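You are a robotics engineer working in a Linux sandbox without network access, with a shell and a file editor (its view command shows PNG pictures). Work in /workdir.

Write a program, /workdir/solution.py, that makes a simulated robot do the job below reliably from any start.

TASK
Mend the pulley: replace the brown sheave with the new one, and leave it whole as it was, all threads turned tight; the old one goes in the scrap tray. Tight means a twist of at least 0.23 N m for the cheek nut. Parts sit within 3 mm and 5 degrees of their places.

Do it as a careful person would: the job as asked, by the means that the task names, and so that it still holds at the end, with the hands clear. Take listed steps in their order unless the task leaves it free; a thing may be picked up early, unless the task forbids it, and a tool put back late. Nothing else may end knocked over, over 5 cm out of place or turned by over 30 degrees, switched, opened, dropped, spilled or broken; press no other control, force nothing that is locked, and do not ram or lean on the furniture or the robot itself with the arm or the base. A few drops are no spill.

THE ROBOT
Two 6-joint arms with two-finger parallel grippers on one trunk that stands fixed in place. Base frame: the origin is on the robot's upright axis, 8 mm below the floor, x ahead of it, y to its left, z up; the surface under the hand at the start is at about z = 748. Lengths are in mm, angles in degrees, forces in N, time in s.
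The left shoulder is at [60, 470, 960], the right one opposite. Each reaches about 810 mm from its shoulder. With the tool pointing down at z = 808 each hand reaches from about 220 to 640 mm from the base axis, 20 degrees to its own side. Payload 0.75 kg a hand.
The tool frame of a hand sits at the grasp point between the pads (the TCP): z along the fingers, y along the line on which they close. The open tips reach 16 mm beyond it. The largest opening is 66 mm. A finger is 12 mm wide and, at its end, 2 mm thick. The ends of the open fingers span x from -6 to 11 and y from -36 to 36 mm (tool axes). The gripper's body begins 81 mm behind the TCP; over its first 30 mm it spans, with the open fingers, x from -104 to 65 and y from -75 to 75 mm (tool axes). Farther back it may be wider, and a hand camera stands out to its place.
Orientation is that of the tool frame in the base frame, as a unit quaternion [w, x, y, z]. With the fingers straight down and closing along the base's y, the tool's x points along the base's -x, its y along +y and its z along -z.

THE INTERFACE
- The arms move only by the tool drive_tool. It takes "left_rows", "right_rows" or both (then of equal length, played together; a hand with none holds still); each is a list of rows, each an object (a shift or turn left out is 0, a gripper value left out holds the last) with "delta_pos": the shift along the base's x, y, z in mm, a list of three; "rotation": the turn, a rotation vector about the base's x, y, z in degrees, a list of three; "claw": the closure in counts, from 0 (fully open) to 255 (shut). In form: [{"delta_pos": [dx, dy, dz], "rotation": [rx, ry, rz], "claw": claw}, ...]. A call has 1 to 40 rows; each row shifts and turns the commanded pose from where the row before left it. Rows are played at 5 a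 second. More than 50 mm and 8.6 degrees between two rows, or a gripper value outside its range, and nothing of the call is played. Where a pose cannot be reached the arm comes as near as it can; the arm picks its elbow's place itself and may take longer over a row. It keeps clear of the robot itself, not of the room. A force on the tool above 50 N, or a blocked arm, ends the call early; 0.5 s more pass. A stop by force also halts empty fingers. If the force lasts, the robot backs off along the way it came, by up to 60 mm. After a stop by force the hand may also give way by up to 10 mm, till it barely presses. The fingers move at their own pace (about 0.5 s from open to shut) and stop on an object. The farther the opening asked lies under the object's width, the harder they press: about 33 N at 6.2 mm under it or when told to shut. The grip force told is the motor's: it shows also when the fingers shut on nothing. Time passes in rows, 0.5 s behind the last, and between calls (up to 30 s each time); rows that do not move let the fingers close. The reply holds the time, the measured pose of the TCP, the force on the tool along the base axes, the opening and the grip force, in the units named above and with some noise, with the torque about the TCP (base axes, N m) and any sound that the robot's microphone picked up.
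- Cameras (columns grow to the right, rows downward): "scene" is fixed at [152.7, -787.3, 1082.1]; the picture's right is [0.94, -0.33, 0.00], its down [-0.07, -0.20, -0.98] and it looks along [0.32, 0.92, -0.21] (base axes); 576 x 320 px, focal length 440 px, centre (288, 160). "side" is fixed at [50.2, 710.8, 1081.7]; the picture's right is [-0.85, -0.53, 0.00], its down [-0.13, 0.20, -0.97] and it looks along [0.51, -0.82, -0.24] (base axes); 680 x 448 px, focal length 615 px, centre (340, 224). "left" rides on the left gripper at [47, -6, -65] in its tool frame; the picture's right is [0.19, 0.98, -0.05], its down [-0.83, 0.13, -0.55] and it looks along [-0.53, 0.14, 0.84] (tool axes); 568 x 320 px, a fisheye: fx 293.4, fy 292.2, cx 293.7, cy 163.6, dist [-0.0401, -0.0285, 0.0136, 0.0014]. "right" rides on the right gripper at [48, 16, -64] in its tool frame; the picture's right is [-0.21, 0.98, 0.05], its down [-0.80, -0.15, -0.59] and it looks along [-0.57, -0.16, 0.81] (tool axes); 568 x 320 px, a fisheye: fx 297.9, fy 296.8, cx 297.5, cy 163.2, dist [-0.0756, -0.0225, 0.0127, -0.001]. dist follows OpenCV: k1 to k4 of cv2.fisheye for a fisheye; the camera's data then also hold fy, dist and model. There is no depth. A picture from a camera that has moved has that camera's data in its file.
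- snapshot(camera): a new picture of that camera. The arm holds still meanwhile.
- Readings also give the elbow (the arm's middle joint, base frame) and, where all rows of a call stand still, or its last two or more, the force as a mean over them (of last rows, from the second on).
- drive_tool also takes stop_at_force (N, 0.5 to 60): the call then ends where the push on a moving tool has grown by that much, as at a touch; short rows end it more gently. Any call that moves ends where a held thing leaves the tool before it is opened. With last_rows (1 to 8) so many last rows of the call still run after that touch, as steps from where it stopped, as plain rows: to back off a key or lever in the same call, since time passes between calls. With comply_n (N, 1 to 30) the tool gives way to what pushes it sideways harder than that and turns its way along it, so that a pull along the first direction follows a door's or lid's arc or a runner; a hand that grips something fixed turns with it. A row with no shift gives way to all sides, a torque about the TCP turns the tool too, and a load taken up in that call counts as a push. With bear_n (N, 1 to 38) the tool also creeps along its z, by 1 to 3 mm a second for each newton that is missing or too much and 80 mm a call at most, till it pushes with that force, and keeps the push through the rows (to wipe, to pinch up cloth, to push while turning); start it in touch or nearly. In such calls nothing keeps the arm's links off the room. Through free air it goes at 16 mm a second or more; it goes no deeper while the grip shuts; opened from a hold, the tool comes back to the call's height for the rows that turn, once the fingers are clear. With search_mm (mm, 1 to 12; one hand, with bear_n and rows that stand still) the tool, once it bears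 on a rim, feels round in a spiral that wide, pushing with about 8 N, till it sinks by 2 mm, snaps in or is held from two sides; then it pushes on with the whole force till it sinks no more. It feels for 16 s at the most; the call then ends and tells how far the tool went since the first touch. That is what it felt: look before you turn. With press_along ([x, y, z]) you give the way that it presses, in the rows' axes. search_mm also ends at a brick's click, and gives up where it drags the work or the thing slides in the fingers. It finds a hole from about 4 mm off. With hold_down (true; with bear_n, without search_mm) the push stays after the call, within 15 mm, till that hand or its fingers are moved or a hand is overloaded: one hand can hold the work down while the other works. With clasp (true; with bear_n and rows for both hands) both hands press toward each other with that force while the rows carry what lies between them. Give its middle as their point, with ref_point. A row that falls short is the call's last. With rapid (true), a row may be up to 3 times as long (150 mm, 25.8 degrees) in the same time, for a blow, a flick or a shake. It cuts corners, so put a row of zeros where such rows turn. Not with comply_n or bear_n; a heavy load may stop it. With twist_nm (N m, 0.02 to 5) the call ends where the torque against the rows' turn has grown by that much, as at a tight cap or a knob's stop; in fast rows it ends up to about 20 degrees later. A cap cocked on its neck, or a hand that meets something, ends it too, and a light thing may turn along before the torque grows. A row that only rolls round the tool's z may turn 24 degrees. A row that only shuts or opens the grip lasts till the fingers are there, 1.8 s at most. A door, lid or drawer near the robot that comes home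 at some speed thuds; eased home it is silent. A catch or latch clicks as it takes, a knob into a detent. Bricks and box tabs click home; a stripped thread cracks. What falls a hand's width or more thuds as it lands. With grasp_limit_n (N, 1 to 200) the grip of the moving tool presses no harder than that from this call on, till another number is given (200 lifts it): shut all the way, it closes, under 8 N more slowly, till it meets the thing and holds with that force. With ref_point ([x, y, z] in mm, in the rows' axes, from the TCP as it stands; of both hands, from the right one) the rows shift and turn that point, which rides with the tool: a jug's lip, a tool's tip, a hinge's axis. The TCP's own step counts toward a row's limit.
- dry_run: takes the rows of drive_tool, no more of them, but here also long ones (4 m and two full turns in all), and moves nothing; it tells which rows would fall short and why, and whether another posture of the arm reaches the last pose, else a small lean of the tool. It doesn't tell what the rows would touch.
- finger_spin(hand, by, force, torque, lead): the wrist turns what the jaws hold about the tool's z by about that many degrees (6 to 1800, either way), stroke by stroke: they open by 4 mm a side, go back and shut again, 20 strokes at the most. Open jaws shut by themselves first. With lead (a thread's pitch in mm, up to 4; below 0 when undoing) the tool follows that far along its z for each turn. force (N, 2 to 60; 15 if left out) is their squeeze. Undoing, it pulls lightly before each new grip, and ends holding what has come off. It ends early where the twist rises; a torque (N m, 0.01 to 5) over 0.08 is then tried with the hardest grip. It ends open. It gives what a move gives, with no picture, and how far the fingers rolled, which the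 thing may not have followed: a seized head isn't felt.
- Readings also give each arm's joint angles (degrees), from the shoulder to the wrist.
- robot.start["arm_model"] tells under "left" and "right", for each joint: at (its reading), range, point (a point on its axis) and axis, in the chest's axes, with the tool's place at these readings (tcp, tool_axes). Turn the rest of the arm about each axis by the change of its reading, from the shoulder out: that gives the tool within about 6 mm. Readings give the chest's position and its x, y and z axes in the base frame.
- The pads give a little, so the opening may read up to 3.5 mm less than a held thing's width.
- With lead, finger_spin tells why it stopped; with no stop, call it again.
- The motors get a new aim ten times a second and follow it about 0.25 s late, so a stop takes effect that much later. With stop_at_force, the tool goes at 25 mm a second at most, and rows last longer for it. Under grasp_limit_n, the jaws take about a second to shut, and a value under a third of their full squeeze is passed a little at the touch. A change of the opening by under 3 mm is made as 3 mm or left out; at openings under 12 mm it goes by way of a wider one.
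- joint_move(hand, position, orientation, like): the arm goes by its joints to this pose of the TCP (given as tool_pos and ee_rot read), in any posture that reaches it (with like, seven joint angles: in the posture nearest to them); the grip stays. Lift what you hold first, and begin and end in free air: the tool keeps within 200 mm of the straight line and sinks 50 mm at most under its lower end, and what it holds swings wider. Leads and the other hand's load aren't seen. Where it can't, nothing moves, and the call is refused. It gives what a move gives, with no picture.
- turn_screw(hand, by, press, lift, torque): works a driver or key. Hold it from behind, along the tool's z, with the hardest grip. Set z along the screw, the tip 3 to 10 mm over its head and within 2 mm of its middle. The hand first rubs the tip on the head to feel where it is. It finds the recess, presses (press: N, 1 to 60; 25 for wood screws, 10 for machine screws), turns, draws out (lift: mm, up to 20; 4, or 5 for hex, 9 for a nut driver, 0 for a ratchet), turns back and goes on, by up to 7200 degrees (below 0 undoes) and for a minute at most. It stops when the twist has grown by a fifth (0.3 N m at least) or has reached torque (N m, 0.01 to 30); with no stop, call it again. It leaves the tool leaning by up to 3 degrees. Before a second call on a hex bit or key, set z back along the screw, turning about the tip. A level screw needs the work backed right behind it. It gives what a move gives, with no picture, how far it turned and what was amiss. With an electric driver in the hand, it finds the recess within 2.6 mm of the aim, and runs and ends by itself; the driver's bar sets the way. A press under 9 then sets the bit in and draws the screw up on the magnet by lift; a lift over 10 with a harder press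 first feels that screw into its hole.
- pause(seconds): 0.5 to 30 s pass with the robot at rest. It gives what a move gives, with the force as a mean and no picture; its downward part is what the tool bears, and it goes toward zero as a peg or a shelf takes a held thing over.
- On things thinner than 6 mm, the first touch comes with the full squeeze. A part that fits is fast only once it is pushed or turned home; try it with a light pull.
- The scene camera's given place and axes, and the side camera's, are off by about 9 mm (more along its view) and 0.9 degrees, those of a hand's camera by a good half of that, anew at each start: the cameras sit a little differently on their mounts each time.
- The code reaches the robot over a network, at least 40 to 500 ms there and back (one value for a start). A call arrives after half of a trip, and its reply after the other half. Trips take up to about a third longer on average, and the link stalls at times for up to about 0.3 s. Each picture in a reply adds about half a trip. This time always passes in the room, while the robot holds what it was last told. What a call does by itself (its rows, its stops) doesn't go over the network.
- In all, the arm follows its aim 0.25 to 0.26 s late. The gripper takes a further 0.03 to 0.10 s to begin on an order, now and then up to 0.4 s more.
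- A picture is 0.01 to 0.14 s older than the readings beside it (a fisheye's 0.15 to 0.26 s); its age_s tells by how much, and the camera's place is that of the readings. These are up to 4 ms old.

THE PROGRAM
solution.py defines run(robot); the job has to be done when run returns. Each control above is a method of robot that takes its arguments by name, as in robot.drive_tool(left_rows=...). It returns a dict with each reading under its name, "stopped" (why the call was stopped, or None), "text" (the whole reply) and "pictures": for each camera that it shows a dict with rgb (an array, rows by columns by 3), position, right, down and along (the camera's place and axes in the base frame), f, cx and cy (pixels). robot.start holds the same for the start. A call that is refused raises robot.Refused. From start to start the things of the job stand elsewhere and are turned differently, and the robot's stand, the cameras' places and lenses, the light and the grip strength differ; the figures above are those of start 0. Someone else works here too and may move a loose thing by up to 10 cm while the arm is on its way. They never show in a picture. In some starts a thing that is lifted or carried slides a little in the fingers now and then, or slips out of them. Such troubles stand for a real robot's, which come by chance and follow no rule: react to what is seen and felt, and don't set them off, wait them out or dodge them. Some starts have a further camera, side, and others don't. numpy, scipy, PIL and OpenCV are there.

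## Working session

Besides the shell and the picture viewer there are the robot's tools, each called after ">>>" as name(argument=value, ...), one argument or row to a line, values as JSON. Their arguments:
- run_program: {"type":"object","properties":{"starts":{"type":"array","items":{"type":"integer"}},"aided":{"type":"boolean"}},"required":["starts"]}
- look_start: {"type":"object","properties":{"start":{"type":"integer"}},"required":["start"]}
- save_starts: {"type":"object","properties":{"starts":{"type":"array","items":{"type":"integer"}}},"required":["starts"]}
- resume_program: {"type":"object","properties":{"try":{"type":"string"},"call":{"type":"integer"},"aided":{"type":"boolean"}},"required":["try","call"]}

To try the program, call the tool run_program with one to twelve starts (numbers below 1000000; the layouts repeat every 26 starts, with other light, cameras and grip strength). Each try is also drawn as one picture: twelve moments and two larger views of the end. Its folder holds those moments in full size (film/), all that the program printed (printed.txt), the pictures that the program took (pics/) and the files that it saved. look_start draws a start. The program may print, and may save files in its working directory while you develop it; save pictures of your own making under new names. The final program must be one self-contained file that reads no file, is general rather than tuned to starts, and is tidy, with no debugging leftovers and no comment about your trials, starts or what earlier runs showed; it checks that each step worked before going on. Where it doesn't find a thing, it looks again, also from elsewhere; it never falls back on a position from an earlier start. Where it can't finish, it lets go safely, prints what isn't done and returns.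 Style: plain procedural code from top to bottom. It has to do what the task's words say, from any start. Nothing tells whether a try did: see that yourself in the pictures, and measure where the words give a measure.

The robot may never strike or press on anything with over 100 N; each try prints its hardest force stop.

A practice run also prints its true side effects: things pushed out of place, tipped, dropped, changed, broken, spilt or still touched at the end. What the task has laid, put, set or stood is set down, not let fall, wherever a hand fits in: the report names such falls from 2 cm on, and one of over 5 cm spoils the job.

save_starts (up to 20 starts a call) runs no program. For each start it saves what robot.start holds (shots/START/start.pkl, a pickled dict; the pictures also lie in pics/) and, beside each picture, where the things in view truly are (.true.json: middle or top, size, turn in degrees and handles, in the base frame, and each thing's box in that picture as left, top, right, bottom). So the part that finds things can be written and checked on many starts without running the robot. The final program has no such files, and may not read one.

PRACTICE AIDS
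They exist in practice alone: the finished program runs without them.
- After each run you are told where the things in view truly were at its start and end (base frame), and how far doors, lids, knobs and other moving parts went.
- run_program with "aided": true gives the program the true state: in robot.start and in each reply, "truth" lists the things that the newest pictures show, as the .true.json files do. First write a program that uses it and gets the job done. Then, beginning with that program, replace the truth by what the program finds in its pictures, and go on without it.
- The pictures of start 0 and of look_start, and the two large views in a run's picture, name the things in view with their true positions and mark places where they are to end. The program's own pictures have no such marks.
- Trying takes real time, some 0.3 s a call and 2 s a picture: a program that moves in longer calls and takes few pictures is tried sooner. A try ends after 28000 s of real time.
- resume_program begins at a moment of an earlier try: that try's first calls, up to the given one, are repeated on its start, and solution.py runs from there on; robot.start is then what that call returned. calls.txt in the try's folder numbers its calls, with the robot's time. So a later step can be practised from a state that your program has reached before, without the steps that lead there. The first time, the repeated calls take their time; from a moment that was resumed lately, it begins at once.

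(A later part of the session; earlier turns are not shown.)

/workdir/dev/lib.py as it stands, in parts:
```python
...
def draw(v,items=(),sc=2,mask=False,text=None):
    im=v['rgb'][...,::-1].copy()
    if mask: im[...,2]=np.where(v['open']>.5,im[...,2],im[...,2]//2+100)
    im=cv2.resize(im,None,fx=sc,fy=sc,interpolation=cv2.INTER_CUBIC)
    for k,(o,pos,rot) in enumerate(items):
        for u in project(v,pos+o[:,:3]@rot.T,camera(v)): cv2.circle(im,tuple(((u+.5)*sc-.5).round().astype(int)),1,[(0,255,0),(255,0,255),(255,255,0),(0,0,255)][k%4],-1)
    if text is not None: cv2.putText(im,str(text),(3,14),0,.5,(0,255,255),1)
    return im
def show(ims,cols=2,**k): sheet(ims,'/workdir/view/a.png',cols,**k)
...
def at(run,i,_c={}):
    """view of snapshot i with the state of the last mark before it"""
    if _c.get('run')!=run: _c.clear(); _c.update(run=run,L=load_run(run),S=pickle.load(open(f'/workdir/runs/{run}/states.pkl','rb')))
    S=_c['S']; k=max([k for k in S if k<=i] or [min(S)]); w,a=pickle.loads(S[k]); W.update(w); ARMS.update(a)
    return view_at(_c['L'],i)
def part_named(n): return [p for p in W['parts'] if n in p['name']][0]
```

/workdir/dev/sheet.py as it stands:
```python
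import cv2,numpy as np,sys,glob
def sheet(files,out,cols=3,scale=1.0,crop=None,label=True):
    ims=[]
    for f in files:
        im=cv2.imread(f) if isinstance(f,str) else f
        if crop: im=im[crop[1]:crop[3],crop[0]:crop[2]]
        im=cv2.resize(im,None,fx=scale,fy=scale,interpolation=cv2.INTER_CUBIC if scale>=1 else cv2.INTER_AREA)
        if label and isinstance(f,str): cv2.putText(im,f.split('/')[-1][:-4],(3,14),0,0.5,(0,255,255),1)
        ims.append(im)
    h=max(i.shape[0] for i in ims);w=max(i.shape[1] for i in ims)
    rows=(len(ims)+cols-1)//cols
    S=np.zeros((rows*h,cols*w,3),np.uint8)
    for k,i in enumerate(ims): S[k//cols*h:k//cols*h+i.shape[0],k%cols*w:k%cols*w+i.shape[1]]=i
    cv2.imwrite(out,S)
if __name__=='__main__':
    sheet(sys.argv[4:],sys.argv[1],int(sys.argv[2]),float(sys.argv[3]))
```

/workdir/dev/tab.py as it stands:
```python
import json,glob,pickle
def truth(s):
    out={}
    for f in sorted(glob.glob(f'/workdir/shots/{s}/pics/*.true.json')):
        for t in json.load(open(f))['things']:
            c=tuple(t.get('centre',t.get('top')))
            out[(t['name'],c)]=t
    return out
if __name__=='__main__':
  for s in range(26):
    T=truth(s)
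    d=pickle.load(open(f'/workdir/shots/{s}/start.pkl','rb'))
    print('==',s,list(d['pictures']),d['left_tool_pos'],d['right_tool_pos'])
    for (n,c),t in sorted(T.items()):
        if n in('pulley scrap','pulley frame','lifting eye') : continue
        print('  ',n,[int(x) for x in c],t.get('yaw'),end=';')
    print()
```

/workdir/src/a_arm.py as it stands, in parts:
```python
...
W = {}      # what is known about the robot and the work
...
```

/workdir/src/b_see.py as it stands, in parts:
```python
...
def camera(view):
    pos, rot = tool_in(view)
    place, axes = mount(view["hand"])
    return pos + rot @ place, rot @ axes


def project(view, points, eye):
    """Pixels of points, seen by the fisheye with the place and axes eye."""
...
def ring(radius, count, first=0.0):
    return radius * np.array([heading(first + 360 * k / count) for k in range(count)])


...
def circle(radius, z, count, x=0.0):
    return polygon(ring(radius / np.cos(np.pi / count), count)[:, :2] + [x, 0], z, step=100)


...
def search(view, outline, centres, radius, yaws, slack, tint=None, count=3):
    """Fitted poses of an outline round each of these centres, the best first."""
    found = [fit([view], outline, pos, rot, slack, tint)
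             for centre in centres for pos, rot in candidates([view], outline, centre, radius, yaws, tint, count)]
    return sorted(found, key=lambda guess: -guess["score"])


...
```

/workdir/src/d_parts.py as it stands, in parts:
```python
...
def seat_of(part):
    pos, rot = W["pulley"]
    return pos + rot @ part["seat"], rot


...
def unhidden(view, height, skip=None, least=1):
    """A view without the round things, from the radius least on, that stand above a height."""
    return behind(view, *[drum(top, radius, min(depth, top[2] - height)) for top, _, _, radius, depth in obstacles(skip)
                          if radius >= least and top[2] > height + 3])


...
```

```bash
cd /workdir && cat > /tmp/t5.py <<'E'
exec(open('dev/lib.py').read())
ims=[]
for run,i,n in (('022_start153',316,'upper sheave'),('022_start153',367,'lower sheave')):
    v=at(run,i)
    for p in W['parts']:
        if p['kind'] in('nut','cheek'): p['where']='lost'
    top=seat_of(part_named(n))[0]
    print(v['i'],top,[(p['name'],p['where']) for p in W['parts']], v['rgb'].shape, v['cx'],v['cy'],v['f'])
    print(project(v,top+ring(20,6),camera(v)))
    ims.append(draw(v,[(circle(20,0,24),top,np.eye(3))],sc=1,mask=True))
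show(ims,2)
E
python3 /tmp/t5.py; sed -n 140,168p runs/022_start153/out.txt | cut -c1-150; grep calibrated runs/022_start153/out.txt
```

```text
317 [485.12  71.37 819.74] [('nut by the eye', 'lost'), ('nut over the sheaves', 'lost'), ('upper cheek', 'lost'), ('upper sheave', 'pulley'), ('divider', 'pulley'), ('lower sheave', 'pulley'), ('new sheave', 'astray')] (320, 568, 3) 292.7 157.5 277.7
[[330.05 176.5 ]
 [364.28 176.4 ]
 [383.46 151.61]
 [366.43 123.58]
 [327.47 123.92]
 [310.71 152.02]]
368 [484.84  71.51 791.74] [('nut by the eye', 'lost'), ('nut over the sheaves', 'lost'), ('upper cheek', 'lost'), ('upper sheave', 'bench'), ('divider', 'pulley'), ('lower sheave', 'pulley'), ('new sheave', 'astray')] (320, 568, 3) 292.7 157.5 277.7
[[328.65 148.81]
 [358.92 148.55]
 [374.89 125.29]
 [358.99  99.94]
 [325.57 100.49]
 [311.41 126.07]]
[302] take upper cheek left [-0.1 1. 0.6] 15.5 lean 18.0 roll -45.5
[305] hold upper cheek 0.71 0.48 [ 2.14 -0.19 -1.43] [0.73 0.69 0.55] 15.5
[312] sink [1.6 0.1 7.9] 3.0
[312] put upper cheek bench 7.71 7.71 0.55 609.2
[315] part upper cheek left 15 0.78 1.0 [0.5 3.2 1. ] [-0. -0.] 0.86 1.36
[317] pulley left 0.79 0.51 [-0.4 0.82 -0.06] -0.02
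[317] brown 0.0
[317] ===== off upper 617.3
[317] truth pulley frame (((480.0 43.0 799.0) -80.0 0))
[317] truth lifting eye (((492.0 -33.0 793.0) -81.0 1))
[319] pulley left 0.79 0.52 [-0.56 -0.18 0.01] 0.32
[325] take upper sheave left [-0.5 -0.1 0.2] 54.7 lean 6.0 roll 37.9
[328] hold upper sheave 0.75 0.82 [-0.24 0.32 -0.03] [ 0.03 -0.96 -0. ] 54.7
[338] sink [ 1.2 -0.5 -1.5] 3.0
[338] put upper sheave bench -1.55 -1.55 0.36 642.1
[341] part upper sheave left 15 0.9 1.0 [-1.2 -0.3 -2.3] [0.07 0.01] 0.9 3.82
[341] ===== off divider 646.7
[341] truth pulley frame (((480.0 43.0 799.0) -80.0 0))
[341] truth lifting eye (((492.0 -33.0 793.0) -81.0 1))
[343] pulley left 0.79 0.52 [ 0.15 0.59 -0.06] -0.21
[351] take divider left [-0.1 0.2 1.2] 54.9 lean 6.0 roll 37.6
[354] hold divider 0.82 0.88 [ 1.28 0.43 -1.54] [-0.04 -1.4 -0. ] 54.7
[363] sink [ 1.7 -1.2 -2.1] 3.0
[363] put divider bench -2.07 -2.07 0.44 675.6
[366] part divider left 15 0.81 1.0 [-1.4 0.5 1.9] [-0. -0.] 0.82 1.97
[368] pulley left 0.78 0.53 [ 0.61 -0.36 0.02] -0.13
[368] brown 0.0
[368] ===== scrap 684.0
[368] truth pulley frame (((480.0 44.0 799.0) -81.0 0))
[44] calibrated 18 0.96 [482.96 71.68 824.74] -80.03 [ -1.2 -0.2 -0.7 4. -1.2 2.2 -11.9 -0.3 8.5 0.1 -0.1 -0.1] [ 0.6 -0.1 -0. -3.2 -1.7 -4. 1.8 -2. -0.6 -0.3 -0.2 -0.1]
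```

View /workdir/view/a.png

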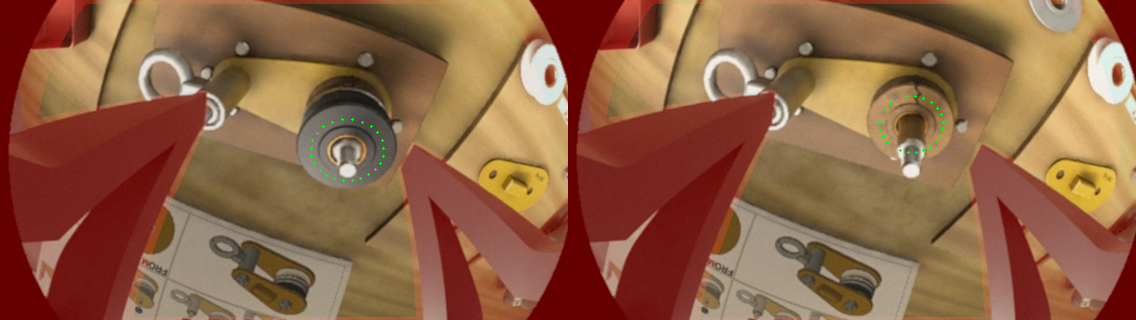

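```bash
cd /workdir && sed -n '/calibrated/,/undo/p' runs/022_start153/out.txt | cut -c1-150 | head -30; cat > /tmp/t5.py <<'E'
exec(open('dev/lib.py').read())
ims=[]
run='022_start153'; i=45
for k in range(4):
    v=at(run,i); i=v['i']+1
    new=part_named('new'); new['where']='lost'
    pos,rot=W['pulley']; middle = np.r_[(pos + 32 * rot[:, 0])[:2], W["table"]]
    found=[]
    for z in W["table"] + 20 + np.array((0,9)):
        found += search(unhidden(v, z, new), new["outline"], [np.r_[middle[:2], z]], 400, new["yaws"],[10, 10, 4, 3, 3, 10])
    print(v['i'],[(g['pos'].round(),round(g['match'],2),round(g['seen'],2)) for g in found])
    ims.append(draw(v,[(new['outline'],g['pos'],g['rot']) for g in found],sc=1))
show(ims,2)
E
python3 /tmp/t5.py
```

```text
[44] calibrated 18 0.96 [482.96 71.68 824.74] -80.03 [ -1.2 -0.2 -0.7 4. -1.2 2.2 -11.9 -0.3 8.5 0.1 -0.1 -0.1] [ 0.6 -0.1 -0. -3.2 -1.7 -4. 1.8 -2. -
[61] hunt new sheave 0.59 [480.65 83.51 850.38]
[63] part new sheave left 12 0.62 1.0 [-2. -0.5 -0.4] [-0.01 -0.01] 0.62 -5.22
[65] part new sheave left 6 0.34 1.0 [-1. 4.8 -0.9] [-0.05 -0.02] 0.34 -4.31
[67] part new sheave left 6 0.3 1.0 [-0.8 2.3 -1. ] [ 0.26 -0.07] 0.3 -4.18
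[69] hunt new sheave 0.58 [470.46 66.96 845.95]
[71] part new sheave left 12 0.54 1.0 [ 6.5 13.8 2.6] [-0.01 -0.04] 0.54 -3.78
[73] part new sheave left 6 0.54 1.0 [-3.5 -8.4 -1. ] [-0.05 -0.01] 0.54 -2.75
[73] spot lower sheave [328.96 -38.32 747.74] 11.77 0.0
[73] spot upper cheek [454.96 315.68 747.74] 11.11 0.0
[73] spot upper sheave [320.96 55.68 747.74] 10.1 0.0
[73] spot divider [342.96 133.68 747.74] 11.7 0.0
[73] spot nut by the eye [370.96 3.68 747.74] 9.79 0.0
[73] spot nut over the sheaves [398.96 371.68 747.74] 8.45 0.0
[73] ===== undo 162.7
47 [(array([481.,  70., 762.]), np.float64(0.74), 0.26), (array([480.,  73., 764.]), np.float64(0.67), 0.28), (array([354., 210., 766.]), np.float64(0.14), 0.33), (array([354., 210., 773.]), np.float64(0.86), 0.33), (array([481.,  78., 772.]), np.float64(0.64), 0.29), (array([478.,  76., 772.]), np.float64(0.62), 0.28)]
49 [(array([356., 207., 765.]), np.float64(0.23), 1.0), (array([355., 207., 765.]), np.float64(0.23), 1.0), (array([356., 207., 764.]), np.float64(0.22), 1.0), (array([354., 210., 772.]), np.float64(0.7), 1.0), (array([354., 210., 772.]), np.float64(0.7), 1.0), (array([701., 115., 774.]), np.float64(0.47), 1.0)]
51 [(array([492.,  66., 764.]), np.float64(0.8), 0.16), (array([485.,  73., 764.]), np.float64(0.56), 0.29), (array([481.,  70., 763.]), np.float64(0.55), 0.22), (array([490.,  74., 772.]), np.float64(0.8), 0.16), (array([489.,  75., 773.]), np.float64(0.8), 0.16), (array([481.,  78., 772.]), np.float64(0.57), 0.24)]
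54 [(array([351., 221., 766.]), np.float64(0.61), 1.0), (array([354., 205., 762.]), np.float64(0.61), 1.0), (array([351., 222., 765.]), np.float64(0.61), 1.0), (array([353., 209., 774.]), np.float64(0.62), 1.0), (array([353., 208., 775.]), np.float64(0.62), 1.0), (array([355., 194., 771.]), np.float64(0.59), 1.0)]
```

View /workdir/view/a.png

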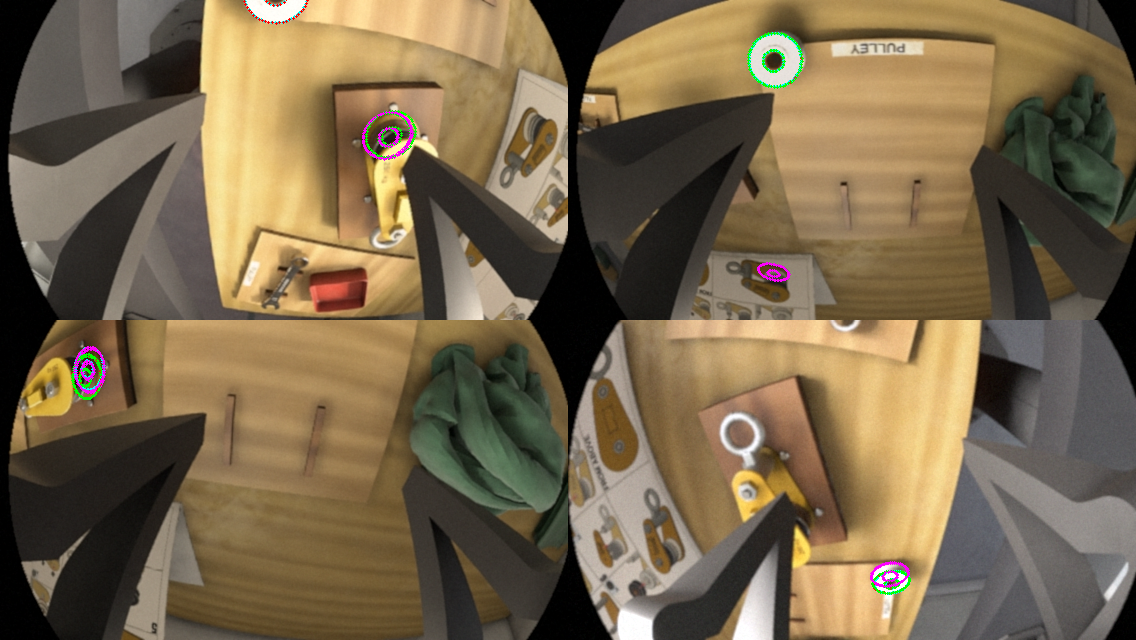

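```bash
cd /workdir && grep "spot" runs/022_start111/out.txt | head -8; cat /tmp/t2.py; python3 /tmp/t2.py 022_start111
```

```text
[57] spot lower sheave [341.16 -59.72 743.24] 12.38 0.0
[57] spot upper cheek [ 365.16 -137.72 743.24] 12.55 -30.0
[57] spot upper sheave [373.16 10.28 743.24] 16.18 0.0
[57] spot divider [ 613.16 -203.72 743.24] 27.41 0.0
[57] spot nut by the eye [ 479.16 -291.72 743.24] 6.31 0.0
[57] spot nut over the sheaves [397.16 -75.72 743.24] 9.44 0.0
[252] spot divider [339.16 -57.72 743.24] 6.46 0.0
[311] spot new sheave [367.16 106.28 743.24] 67.95 0.0
exec(open('/workdir/dev/lib.py').read())
ims=[]
for r in sys.argv[1:]:
    S=pickle.load(open(f'/workdir/runs/{r}/states.pkl','rb'))
    if not S: continue
    w,a=pickle.loads(S[min(S)]);W.update(w);ARMS.update(a)
    P=W['places'];im=cv2.cvtColor(np.uint8(255-np.clip(W['clutter']*1500,0,200)),cv2.COLOR_GRAY2BGR)
    px=lambda p:tuple(((p-P[0,0])[:2]/2).round().astype(int))
    for b in obstacles(): im[abs(gap(b,P))<1.1]=(255,0,0)
    for p in W['parts']:
        if 'spot' in p:
            for b in blocks_of(p,p['spot']): im[abs(gap(b,P))<1.1]=(0,0,255)
    for h in ARMS: im[abs(range_of(h,P)-560)<1]=(0,160,0)
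    im=np.ascontiguousarray(im.transpose(1,0,2)[::-1,::-1][40:330]);cv2.putText(im,r,(3,14),0,.5,(0,0,255),1);ims.append(im)
show(ims,4)
```

View /workdir/view/a.png

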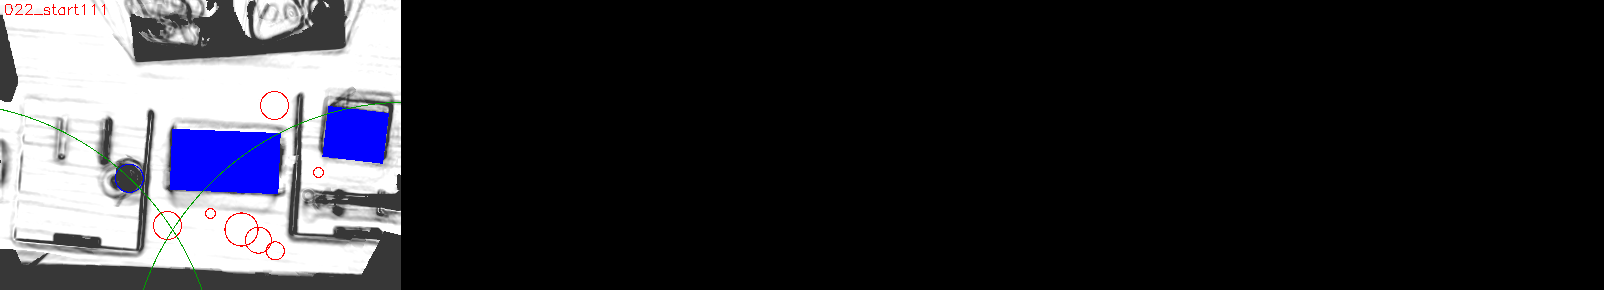

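```bash
cd /workdir && sed -n '/off divider/,/scrap/p' runs/022_start111/out.txt | cut -c1-150 | head -24; python3 dev/st.py 022 | cut -c1-220 | head -40
```

```text
[238] ===== off divider 476.4
[238] truth pulley frame (((506.0 -88.0 794.0) -92.0 0))
[238] truth lifting eye (((501.0 -164.0 787.0) -96.0 1))
[240] pulley right 0.74 0.6 [-0.07 0.14 -0.01] 0.03
[249] take divider right [-0.1 -1.1 -2.1] 65.9 lean 15.0 roll 0.5
[252] pulley right 0.78 0.55 [-0.06 -0.05 -0.04] 0.37
[252] seated divider 0.94 0.69 [ 0.3 0.2 -0.4]
[252] spot divider [339.16 -57.72 743.24] 6.46 0.0
[254] pulley right 0.74 0.6 [ 0.06 -0.23 -0.09] -0.22
[261] take divider right [0.2 0.6 0.6] 54.4 lean 12.0 roll -0.2
[264] hold divider 0.78 0.77 [-1.12 0.25 1.49] [-0.21 1.32 0. ] 54.4
[273] sink [ 1.7 2.2 -2. ] 3.0
[273] put divider bench -2.01 -2.01 0.61 521.7
[276] part divider right 15 0.9 1.0 [-0.9 -0.4 1.9] [-0. -0.] 0.92 3.56
[278] pulley right 0.8 0.66 [-0.01 0.6 -0.2 ] 0.32
[278] brown 0.48
[278] ===== scrap 528.8
brown0 12 [-0.16  0.    0.04  0.22]
brown1 12 [0.   0.37 0.56 0.74]
hold divider 32 [0.63 0.68 0.78 0.93] [-1.12 -0.57  0.    3.21] [-2.53 -1.94 -0.43  1.49] [-2.82 -1.58 -0.94  1.48]
hold lower sheave 21 [0.7  0.7  0.77 0.84] [-1.75 -1.05 -0.04  2.84] [-5.2  -1.9   0.2   1.94] [-1.96 -1.39 -0.38  0.46]
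hold new sheave 32 [0.61 0.7  0.89 0.95] [-1.5  -0.32  0.1   0.87] [-1.48 -0.92 -0.27  1.24] [-2.33 -1.48 -1.13  0.15]
hold nut 62 [0.69 0.81 0.89 0.92] [-1.67 -0.77 -0.05  3.11] [-3.68 -0.79  0.02  2.03] [-3.66 -2.34 -1.27  4.43]
hold upper cheek 30 [0.62 0.68 0.74 0.82] [-1.09 -0.57 -0.04  2.14] [-4.41 -1.09 -0.21  0.7 ] [-4.5  -0.59 -0.14  0.99]
hold upper sheave 31 [0.61 0.64 0.75 0.84] [-2.16 -1.21 -0.06  1.51] [-4.61 -0.75  0.07  1.29] [-2.39 -1.82 -0.28  1.87]
part divider 73 [0.49 0.66 0.81 0.96]
part lower sheave 43 [0.22 0.65 0.72 0.9 ]
part new sheave 118 [0.18 0.35 0.7  0.91]
part nut 60 [0.74 0.92 0.94 0.94]
part upper cheek 30 [0.66 0.74 0.84 0.95]
part upper sheave 33 [0.66 0.7  0.76 0.91]
pulley 414 [0.29 0.76 0.88 0.97]
put divider pulley 10 [-1.09 -0.97 -0.64  0.48]
put lower sheave tray 11 [-2.49 -2.24 -1.33  4.69]
put new sheave pulley 10 [-0.07  0.24  0.76  1.39]
put nut pulley 19 [-1.78 -0.73  0.47  3.69]
put upper cheek pulley 9 [-0.86 -0.74  0.03  0.44]
put upper sheave pulley 9 [-1.41 -0.74  0.51  1.1 ]
put upper sheave tray 1 [-1.27 -1.27 -1.27 -1.27]
seated divider 19 [0.76 0.8  0.91 0.94] [-7.8  -6.66 -1.3   0.3 ]
seated new sheave 19 [0.18 0.22 0.73 0.91] [-20.4  -19.42   0.     9.7 ]
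seated upper cheek 10 [0.71 0.73 0.8  0.83] [-1.5  -1.32 -0.5  -0.2 ]
seated upper sheave 10 [0.68 0.7  0.73 0.78] [-3.7  -2.89 -1.6   0.8 ]
take divider 28 [-2.1  -1.03 -0.3   1.3 ] [54.4 54.5 54.6 65.9]
take lower sheave 21 [-1.6 -1.  -0.1  1.2] [54.2 54.2 54.5 55.2]
take new sheave 22 [-0.9  -0.79 -0.15  1.3 ] [54.  54.2 54.4 54.8]
take nut 42 [-1.1  -0.89 -0.1   1.1 ] [16.2 16.2 16.4 16.6]
take upper cheek 22 [-1.2  -0.98 -0.15  1.1 ] [15.4 15.4 15.5 15.7]
take upper sheave 22 [-1.3  -1.09 -0.2   0.8 ] [54.2  54.21 54.5  54.7 ]
tight 18 [-0.04 -0.02  0.01  0.06] [0.42 0.44 0.5  0.64]
wiggle 72 [1.  1.  1.8 5. ]
```

```bash
cd /workdir && for f in runs/01[3-6]_*/out.txt runs/022_*/out.txt runs/021_*/out.txt; do grep -B1 "left the tool" $f | grep -v '^--' | cut -c1-110 | paste - - | sed "s|^|$(echo $f | cut -d/ -f2) |; s/!! drive_tool {'stopped': 'stopped//; s/the held.*//" ; done | head -40
```

```text
015_start54 [280] take divider right [0.5 1.1 0.5] 54.6 lean 15.0 roll -10.9	[282]  in row 5 (right hand): 
015_start54 [497] take upper cheek right [-0.2 -0.2 0.4] 15.4 lean 0.0 roll -51.1	[498]  in row 11 (right hand): 
015_start54 [681] stroke 0.89 16.4 [-2.7 7.2 1. ] [ 0.3 -0.6 -1.3]	[682]  in row 9 (right hand): 
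015_start54 [762] stroke 1.37 17.1 [-0.7 -0.6 -0.8] [-0.2 -1. -0.8]	[763]  in row 11 (right hand): 
015_start58 [236] take divider left [ 0. -0. -1.2] 54.5 lean 0.0 roll 4.8	[238]  in row 8 (left hand): 
015_start66 [239] take upper cheek left [ 0.2 -0.1 -0.8] 15.4 lean 0.0 roll -46.0	[241]  in row 6 (left hand): 
015_start72 [381] take divider right [-0. -0.2 -1.4] 54.7 lean 12.0 roll -6.0	[382]  in row 7 (right hand): 
015_start76 [732] stroke 0.71 16.4 [-1.5 -0.3 -0.2] [6.2 4.1 5.1]	[733]  in row 6 (left hand): 
016_start60 [242] take divider left [ 0.2 -0.2 0.5] 54.4 lean 0.0 roll 7.7	[243]  in row 11 (left hand): 
022_start107 [243] take upper cheek left [ 0.2 -0.3 -0.5] 15.4 lean 6.0 roll -37.8	[244]  in row 7 (left hand): 
022_start129 [281] take divider left [-0.4 0.4 -0.8] 54.6 lean 9.0 roll 2.6	[282]  in row 6 (left hand): 
022_start130 [536] take divider left [-0.1 -0.1 -0.9] 54.5 lean 9.0 roll 0.8	[538]  in row 5 (left hand): 
022_start130 [572] take divider left [ 0.1 -0.5 0.5] 54.7 lean 6.0 roll -0.8	[574]  in row 5 (left hand): 
022_start5 [309] take divider left [ 0.1 -0.2 1.3] 54.5 lean 3.0 roll -7.5	[310]  in row 6 (left hand): 
021_start101 [1001] stroke 5.58 14.6 [-0.4 1.9 4.4] [ 0.3 -2.4 -2. ]	[1002]  in row 4 (right hand): 
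021_start5 [281] take upper cheek left [-0.1 0.5 -0.4] 15.5 lean 15.0 roll -55.8	[282]  in row 6 (left hand): 
```

```bash
cd /workdir && cat > /tmp/t9.py <<'E'
import pickle,sys
for run,i,n in (('015_start54',282,'divider'),('015_start54',498,'upper'),('015_start58',238,'divider'),('015_start66',241,'upper'),('015_start72',382,'divider'),('016_start60',243,'divider'),('022_start107',244,'upper'),('022_start129',282,'divider'),('022_start130',538,'divider'),('022_start130',574,'divider'),('022_start5',310,'divider'),('021_start5',282,'upper')):
    L=pickle.load(open(f'runs/{run}/log.pkl','rb'))
    def find(rng):
        for j in rng:
            if L[j][0]=='snapshot':
                t=[t for t in L[j][2].get('truth') or [] if n in t['name']]
                if t: return j,t[0]['centre'],t[0].get('tilt')
    print(run,n,find(range(i,0,-1)),'->',find(range(i,len(L))),[ (h,L[i][2][h+'_tool_pos']) for h in('left','right') if h+'_rows' in L[i][1]])
E
python3 /tmp/t9.py
```

```text
015_start54 divider (270, [439.0, -79.0, 791.0], 0) -> (286, [401.0, 4.0, 745.0], 11) [('right', [370.6, 53.8, 874.8])]
015_start54 upper (493, [302.0, -197.0, 745.0], 0) -> (502, [301.0, -201.0, 745.0], 0) [('right', [303.3, -205.4, 819.4])]
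015_start58 divider (231, [467.0, 124.0, 802.0], 0) -> (242, [444.0, 368.0, 762.0], 180) [('left', [440.8, 355.5, 880.7])]
015_start66 upper (231, [444.0, 79.0, 821.0], 0) -> (245, [415.0, 223.0, 751.0], 12) [('left', [427.3, 220.6, 873.7])]
015_start72 divider (373, [539.0, -90.0, 739.0], 0) -> (386, [537.0, -92.0, 739.0], 0) [('right', [540.1, -87.6, 791.2])]
016_start60 divider (231, [464.0, 171.0, 791.0], 0) -> (247, [464.0, 171.0, 791.0], 0) [('left', [468.9, 163.0, 866.7])]
022_start107 upper (237, [453.0, 54.0, 824.0], 0) -> (248, [453.0, 54.0, 824.0], 0) [('left', [453.6, 44.0, 870.3])]
022_start129 divider (274, [479.0, 64.0, 784.0], 0) -> (286, [477.0, 64.0, 784.0], 0) [('left', [478.0, 65.4, 823.9])]
022_start130 divider (531, [346.0, -45.0, 752.0], 0) -> (542, [373.0, 20.0, 752.0], 0) [('left', [446.6, 39.9, 880.0])]
022_start130 divider (565, [373.0, 20.0, 752.0], 0) -> (578, [432.0, 38.0, 777.0], 5) [('left', [481.9, 68.8, 873.9])]
022_start5 divider (300, [491.0, 105.0, 786.0], 0) -> (314, [492.0, 105.0, 786.0], 0) [('left', [495.4, 103.8, 823.8])]
021_start5 upper (271, [491.0, 72.0, 818.0], 0) -> (288, [491.0, 72.0, 818.0], 0) [('left', [493.1, 66.6, 865.0])]
```

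```bash
cd /workdir && cat dev/t7.py; cat dev/build.py; cat dev/ed.py
```

```text
def body(robot):
    global put
    _put = put
    rng = np.random.default_rng(int(robot.start["pictures"]["left"]["rgb"].sum()))
    done = set()
    def put(hand, part, goal, where):
        key = part["name"], where
        if key not in done and rng.random() < {"cheek": .75, "divider": .75, "sheave": .12, "nut": .15}[part["kind"]]:
            pos, axes = tool(hand)
            to = np.r_[goal[0][:2], pos[2]]
            way = line(hand, joints(hand), to, axes, 25)
            k = 0 if rng.random() < .3 else int(rng.uniform(0, .7) * len(way))
            note('DROP', part["name"], where, k, len(way))
            play(hand, way[:k] + [part["width"] + 3.0])
            play(hand, [None, SHUT, None])
        done.add(key)
        return _put(hand, part, goal, where)
    _run(robot)
    mark('over')
_run = run
import sys,glob,re
src='\n\n'.join(open(f).read() for f in sorted(glob.glob('/workdir/src/*.py')))
mode=sys.argv[1]
if mode=='final':
    src=''.join(l for l in src.splitlines(True) if not l.rstrip().endswith('#dev'))
elif mode=='dev':
    src+=open('/workdir/dev/devlog.py').read()+'\n_run=run\ndef run(robot): _main(robot,_run)\n'
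else:
    src+=open('/workdir/dev/devlog.py').read()+'\n'+open(mode).read()+'\ndef run(robot): _main(robot,body)\n'
open('/workdir/solution.py','w').write(src)
compile(src,'solution.py','exec')
def sub(f,a,b):
    f='/workdir/src/'+f; s=open(f).read(); assert s.count(a)==1,(f,a,s.count(a)); open(f,'w').write(s.replace(a,b))
def between(f,a,b,new):
    f='/workdir/src/'+f; s=open(f).read(); i=s.index(a); j=s.index(b,i) if b else len(s); open(f,'w').write(s[:i]+new+s[j:])
```

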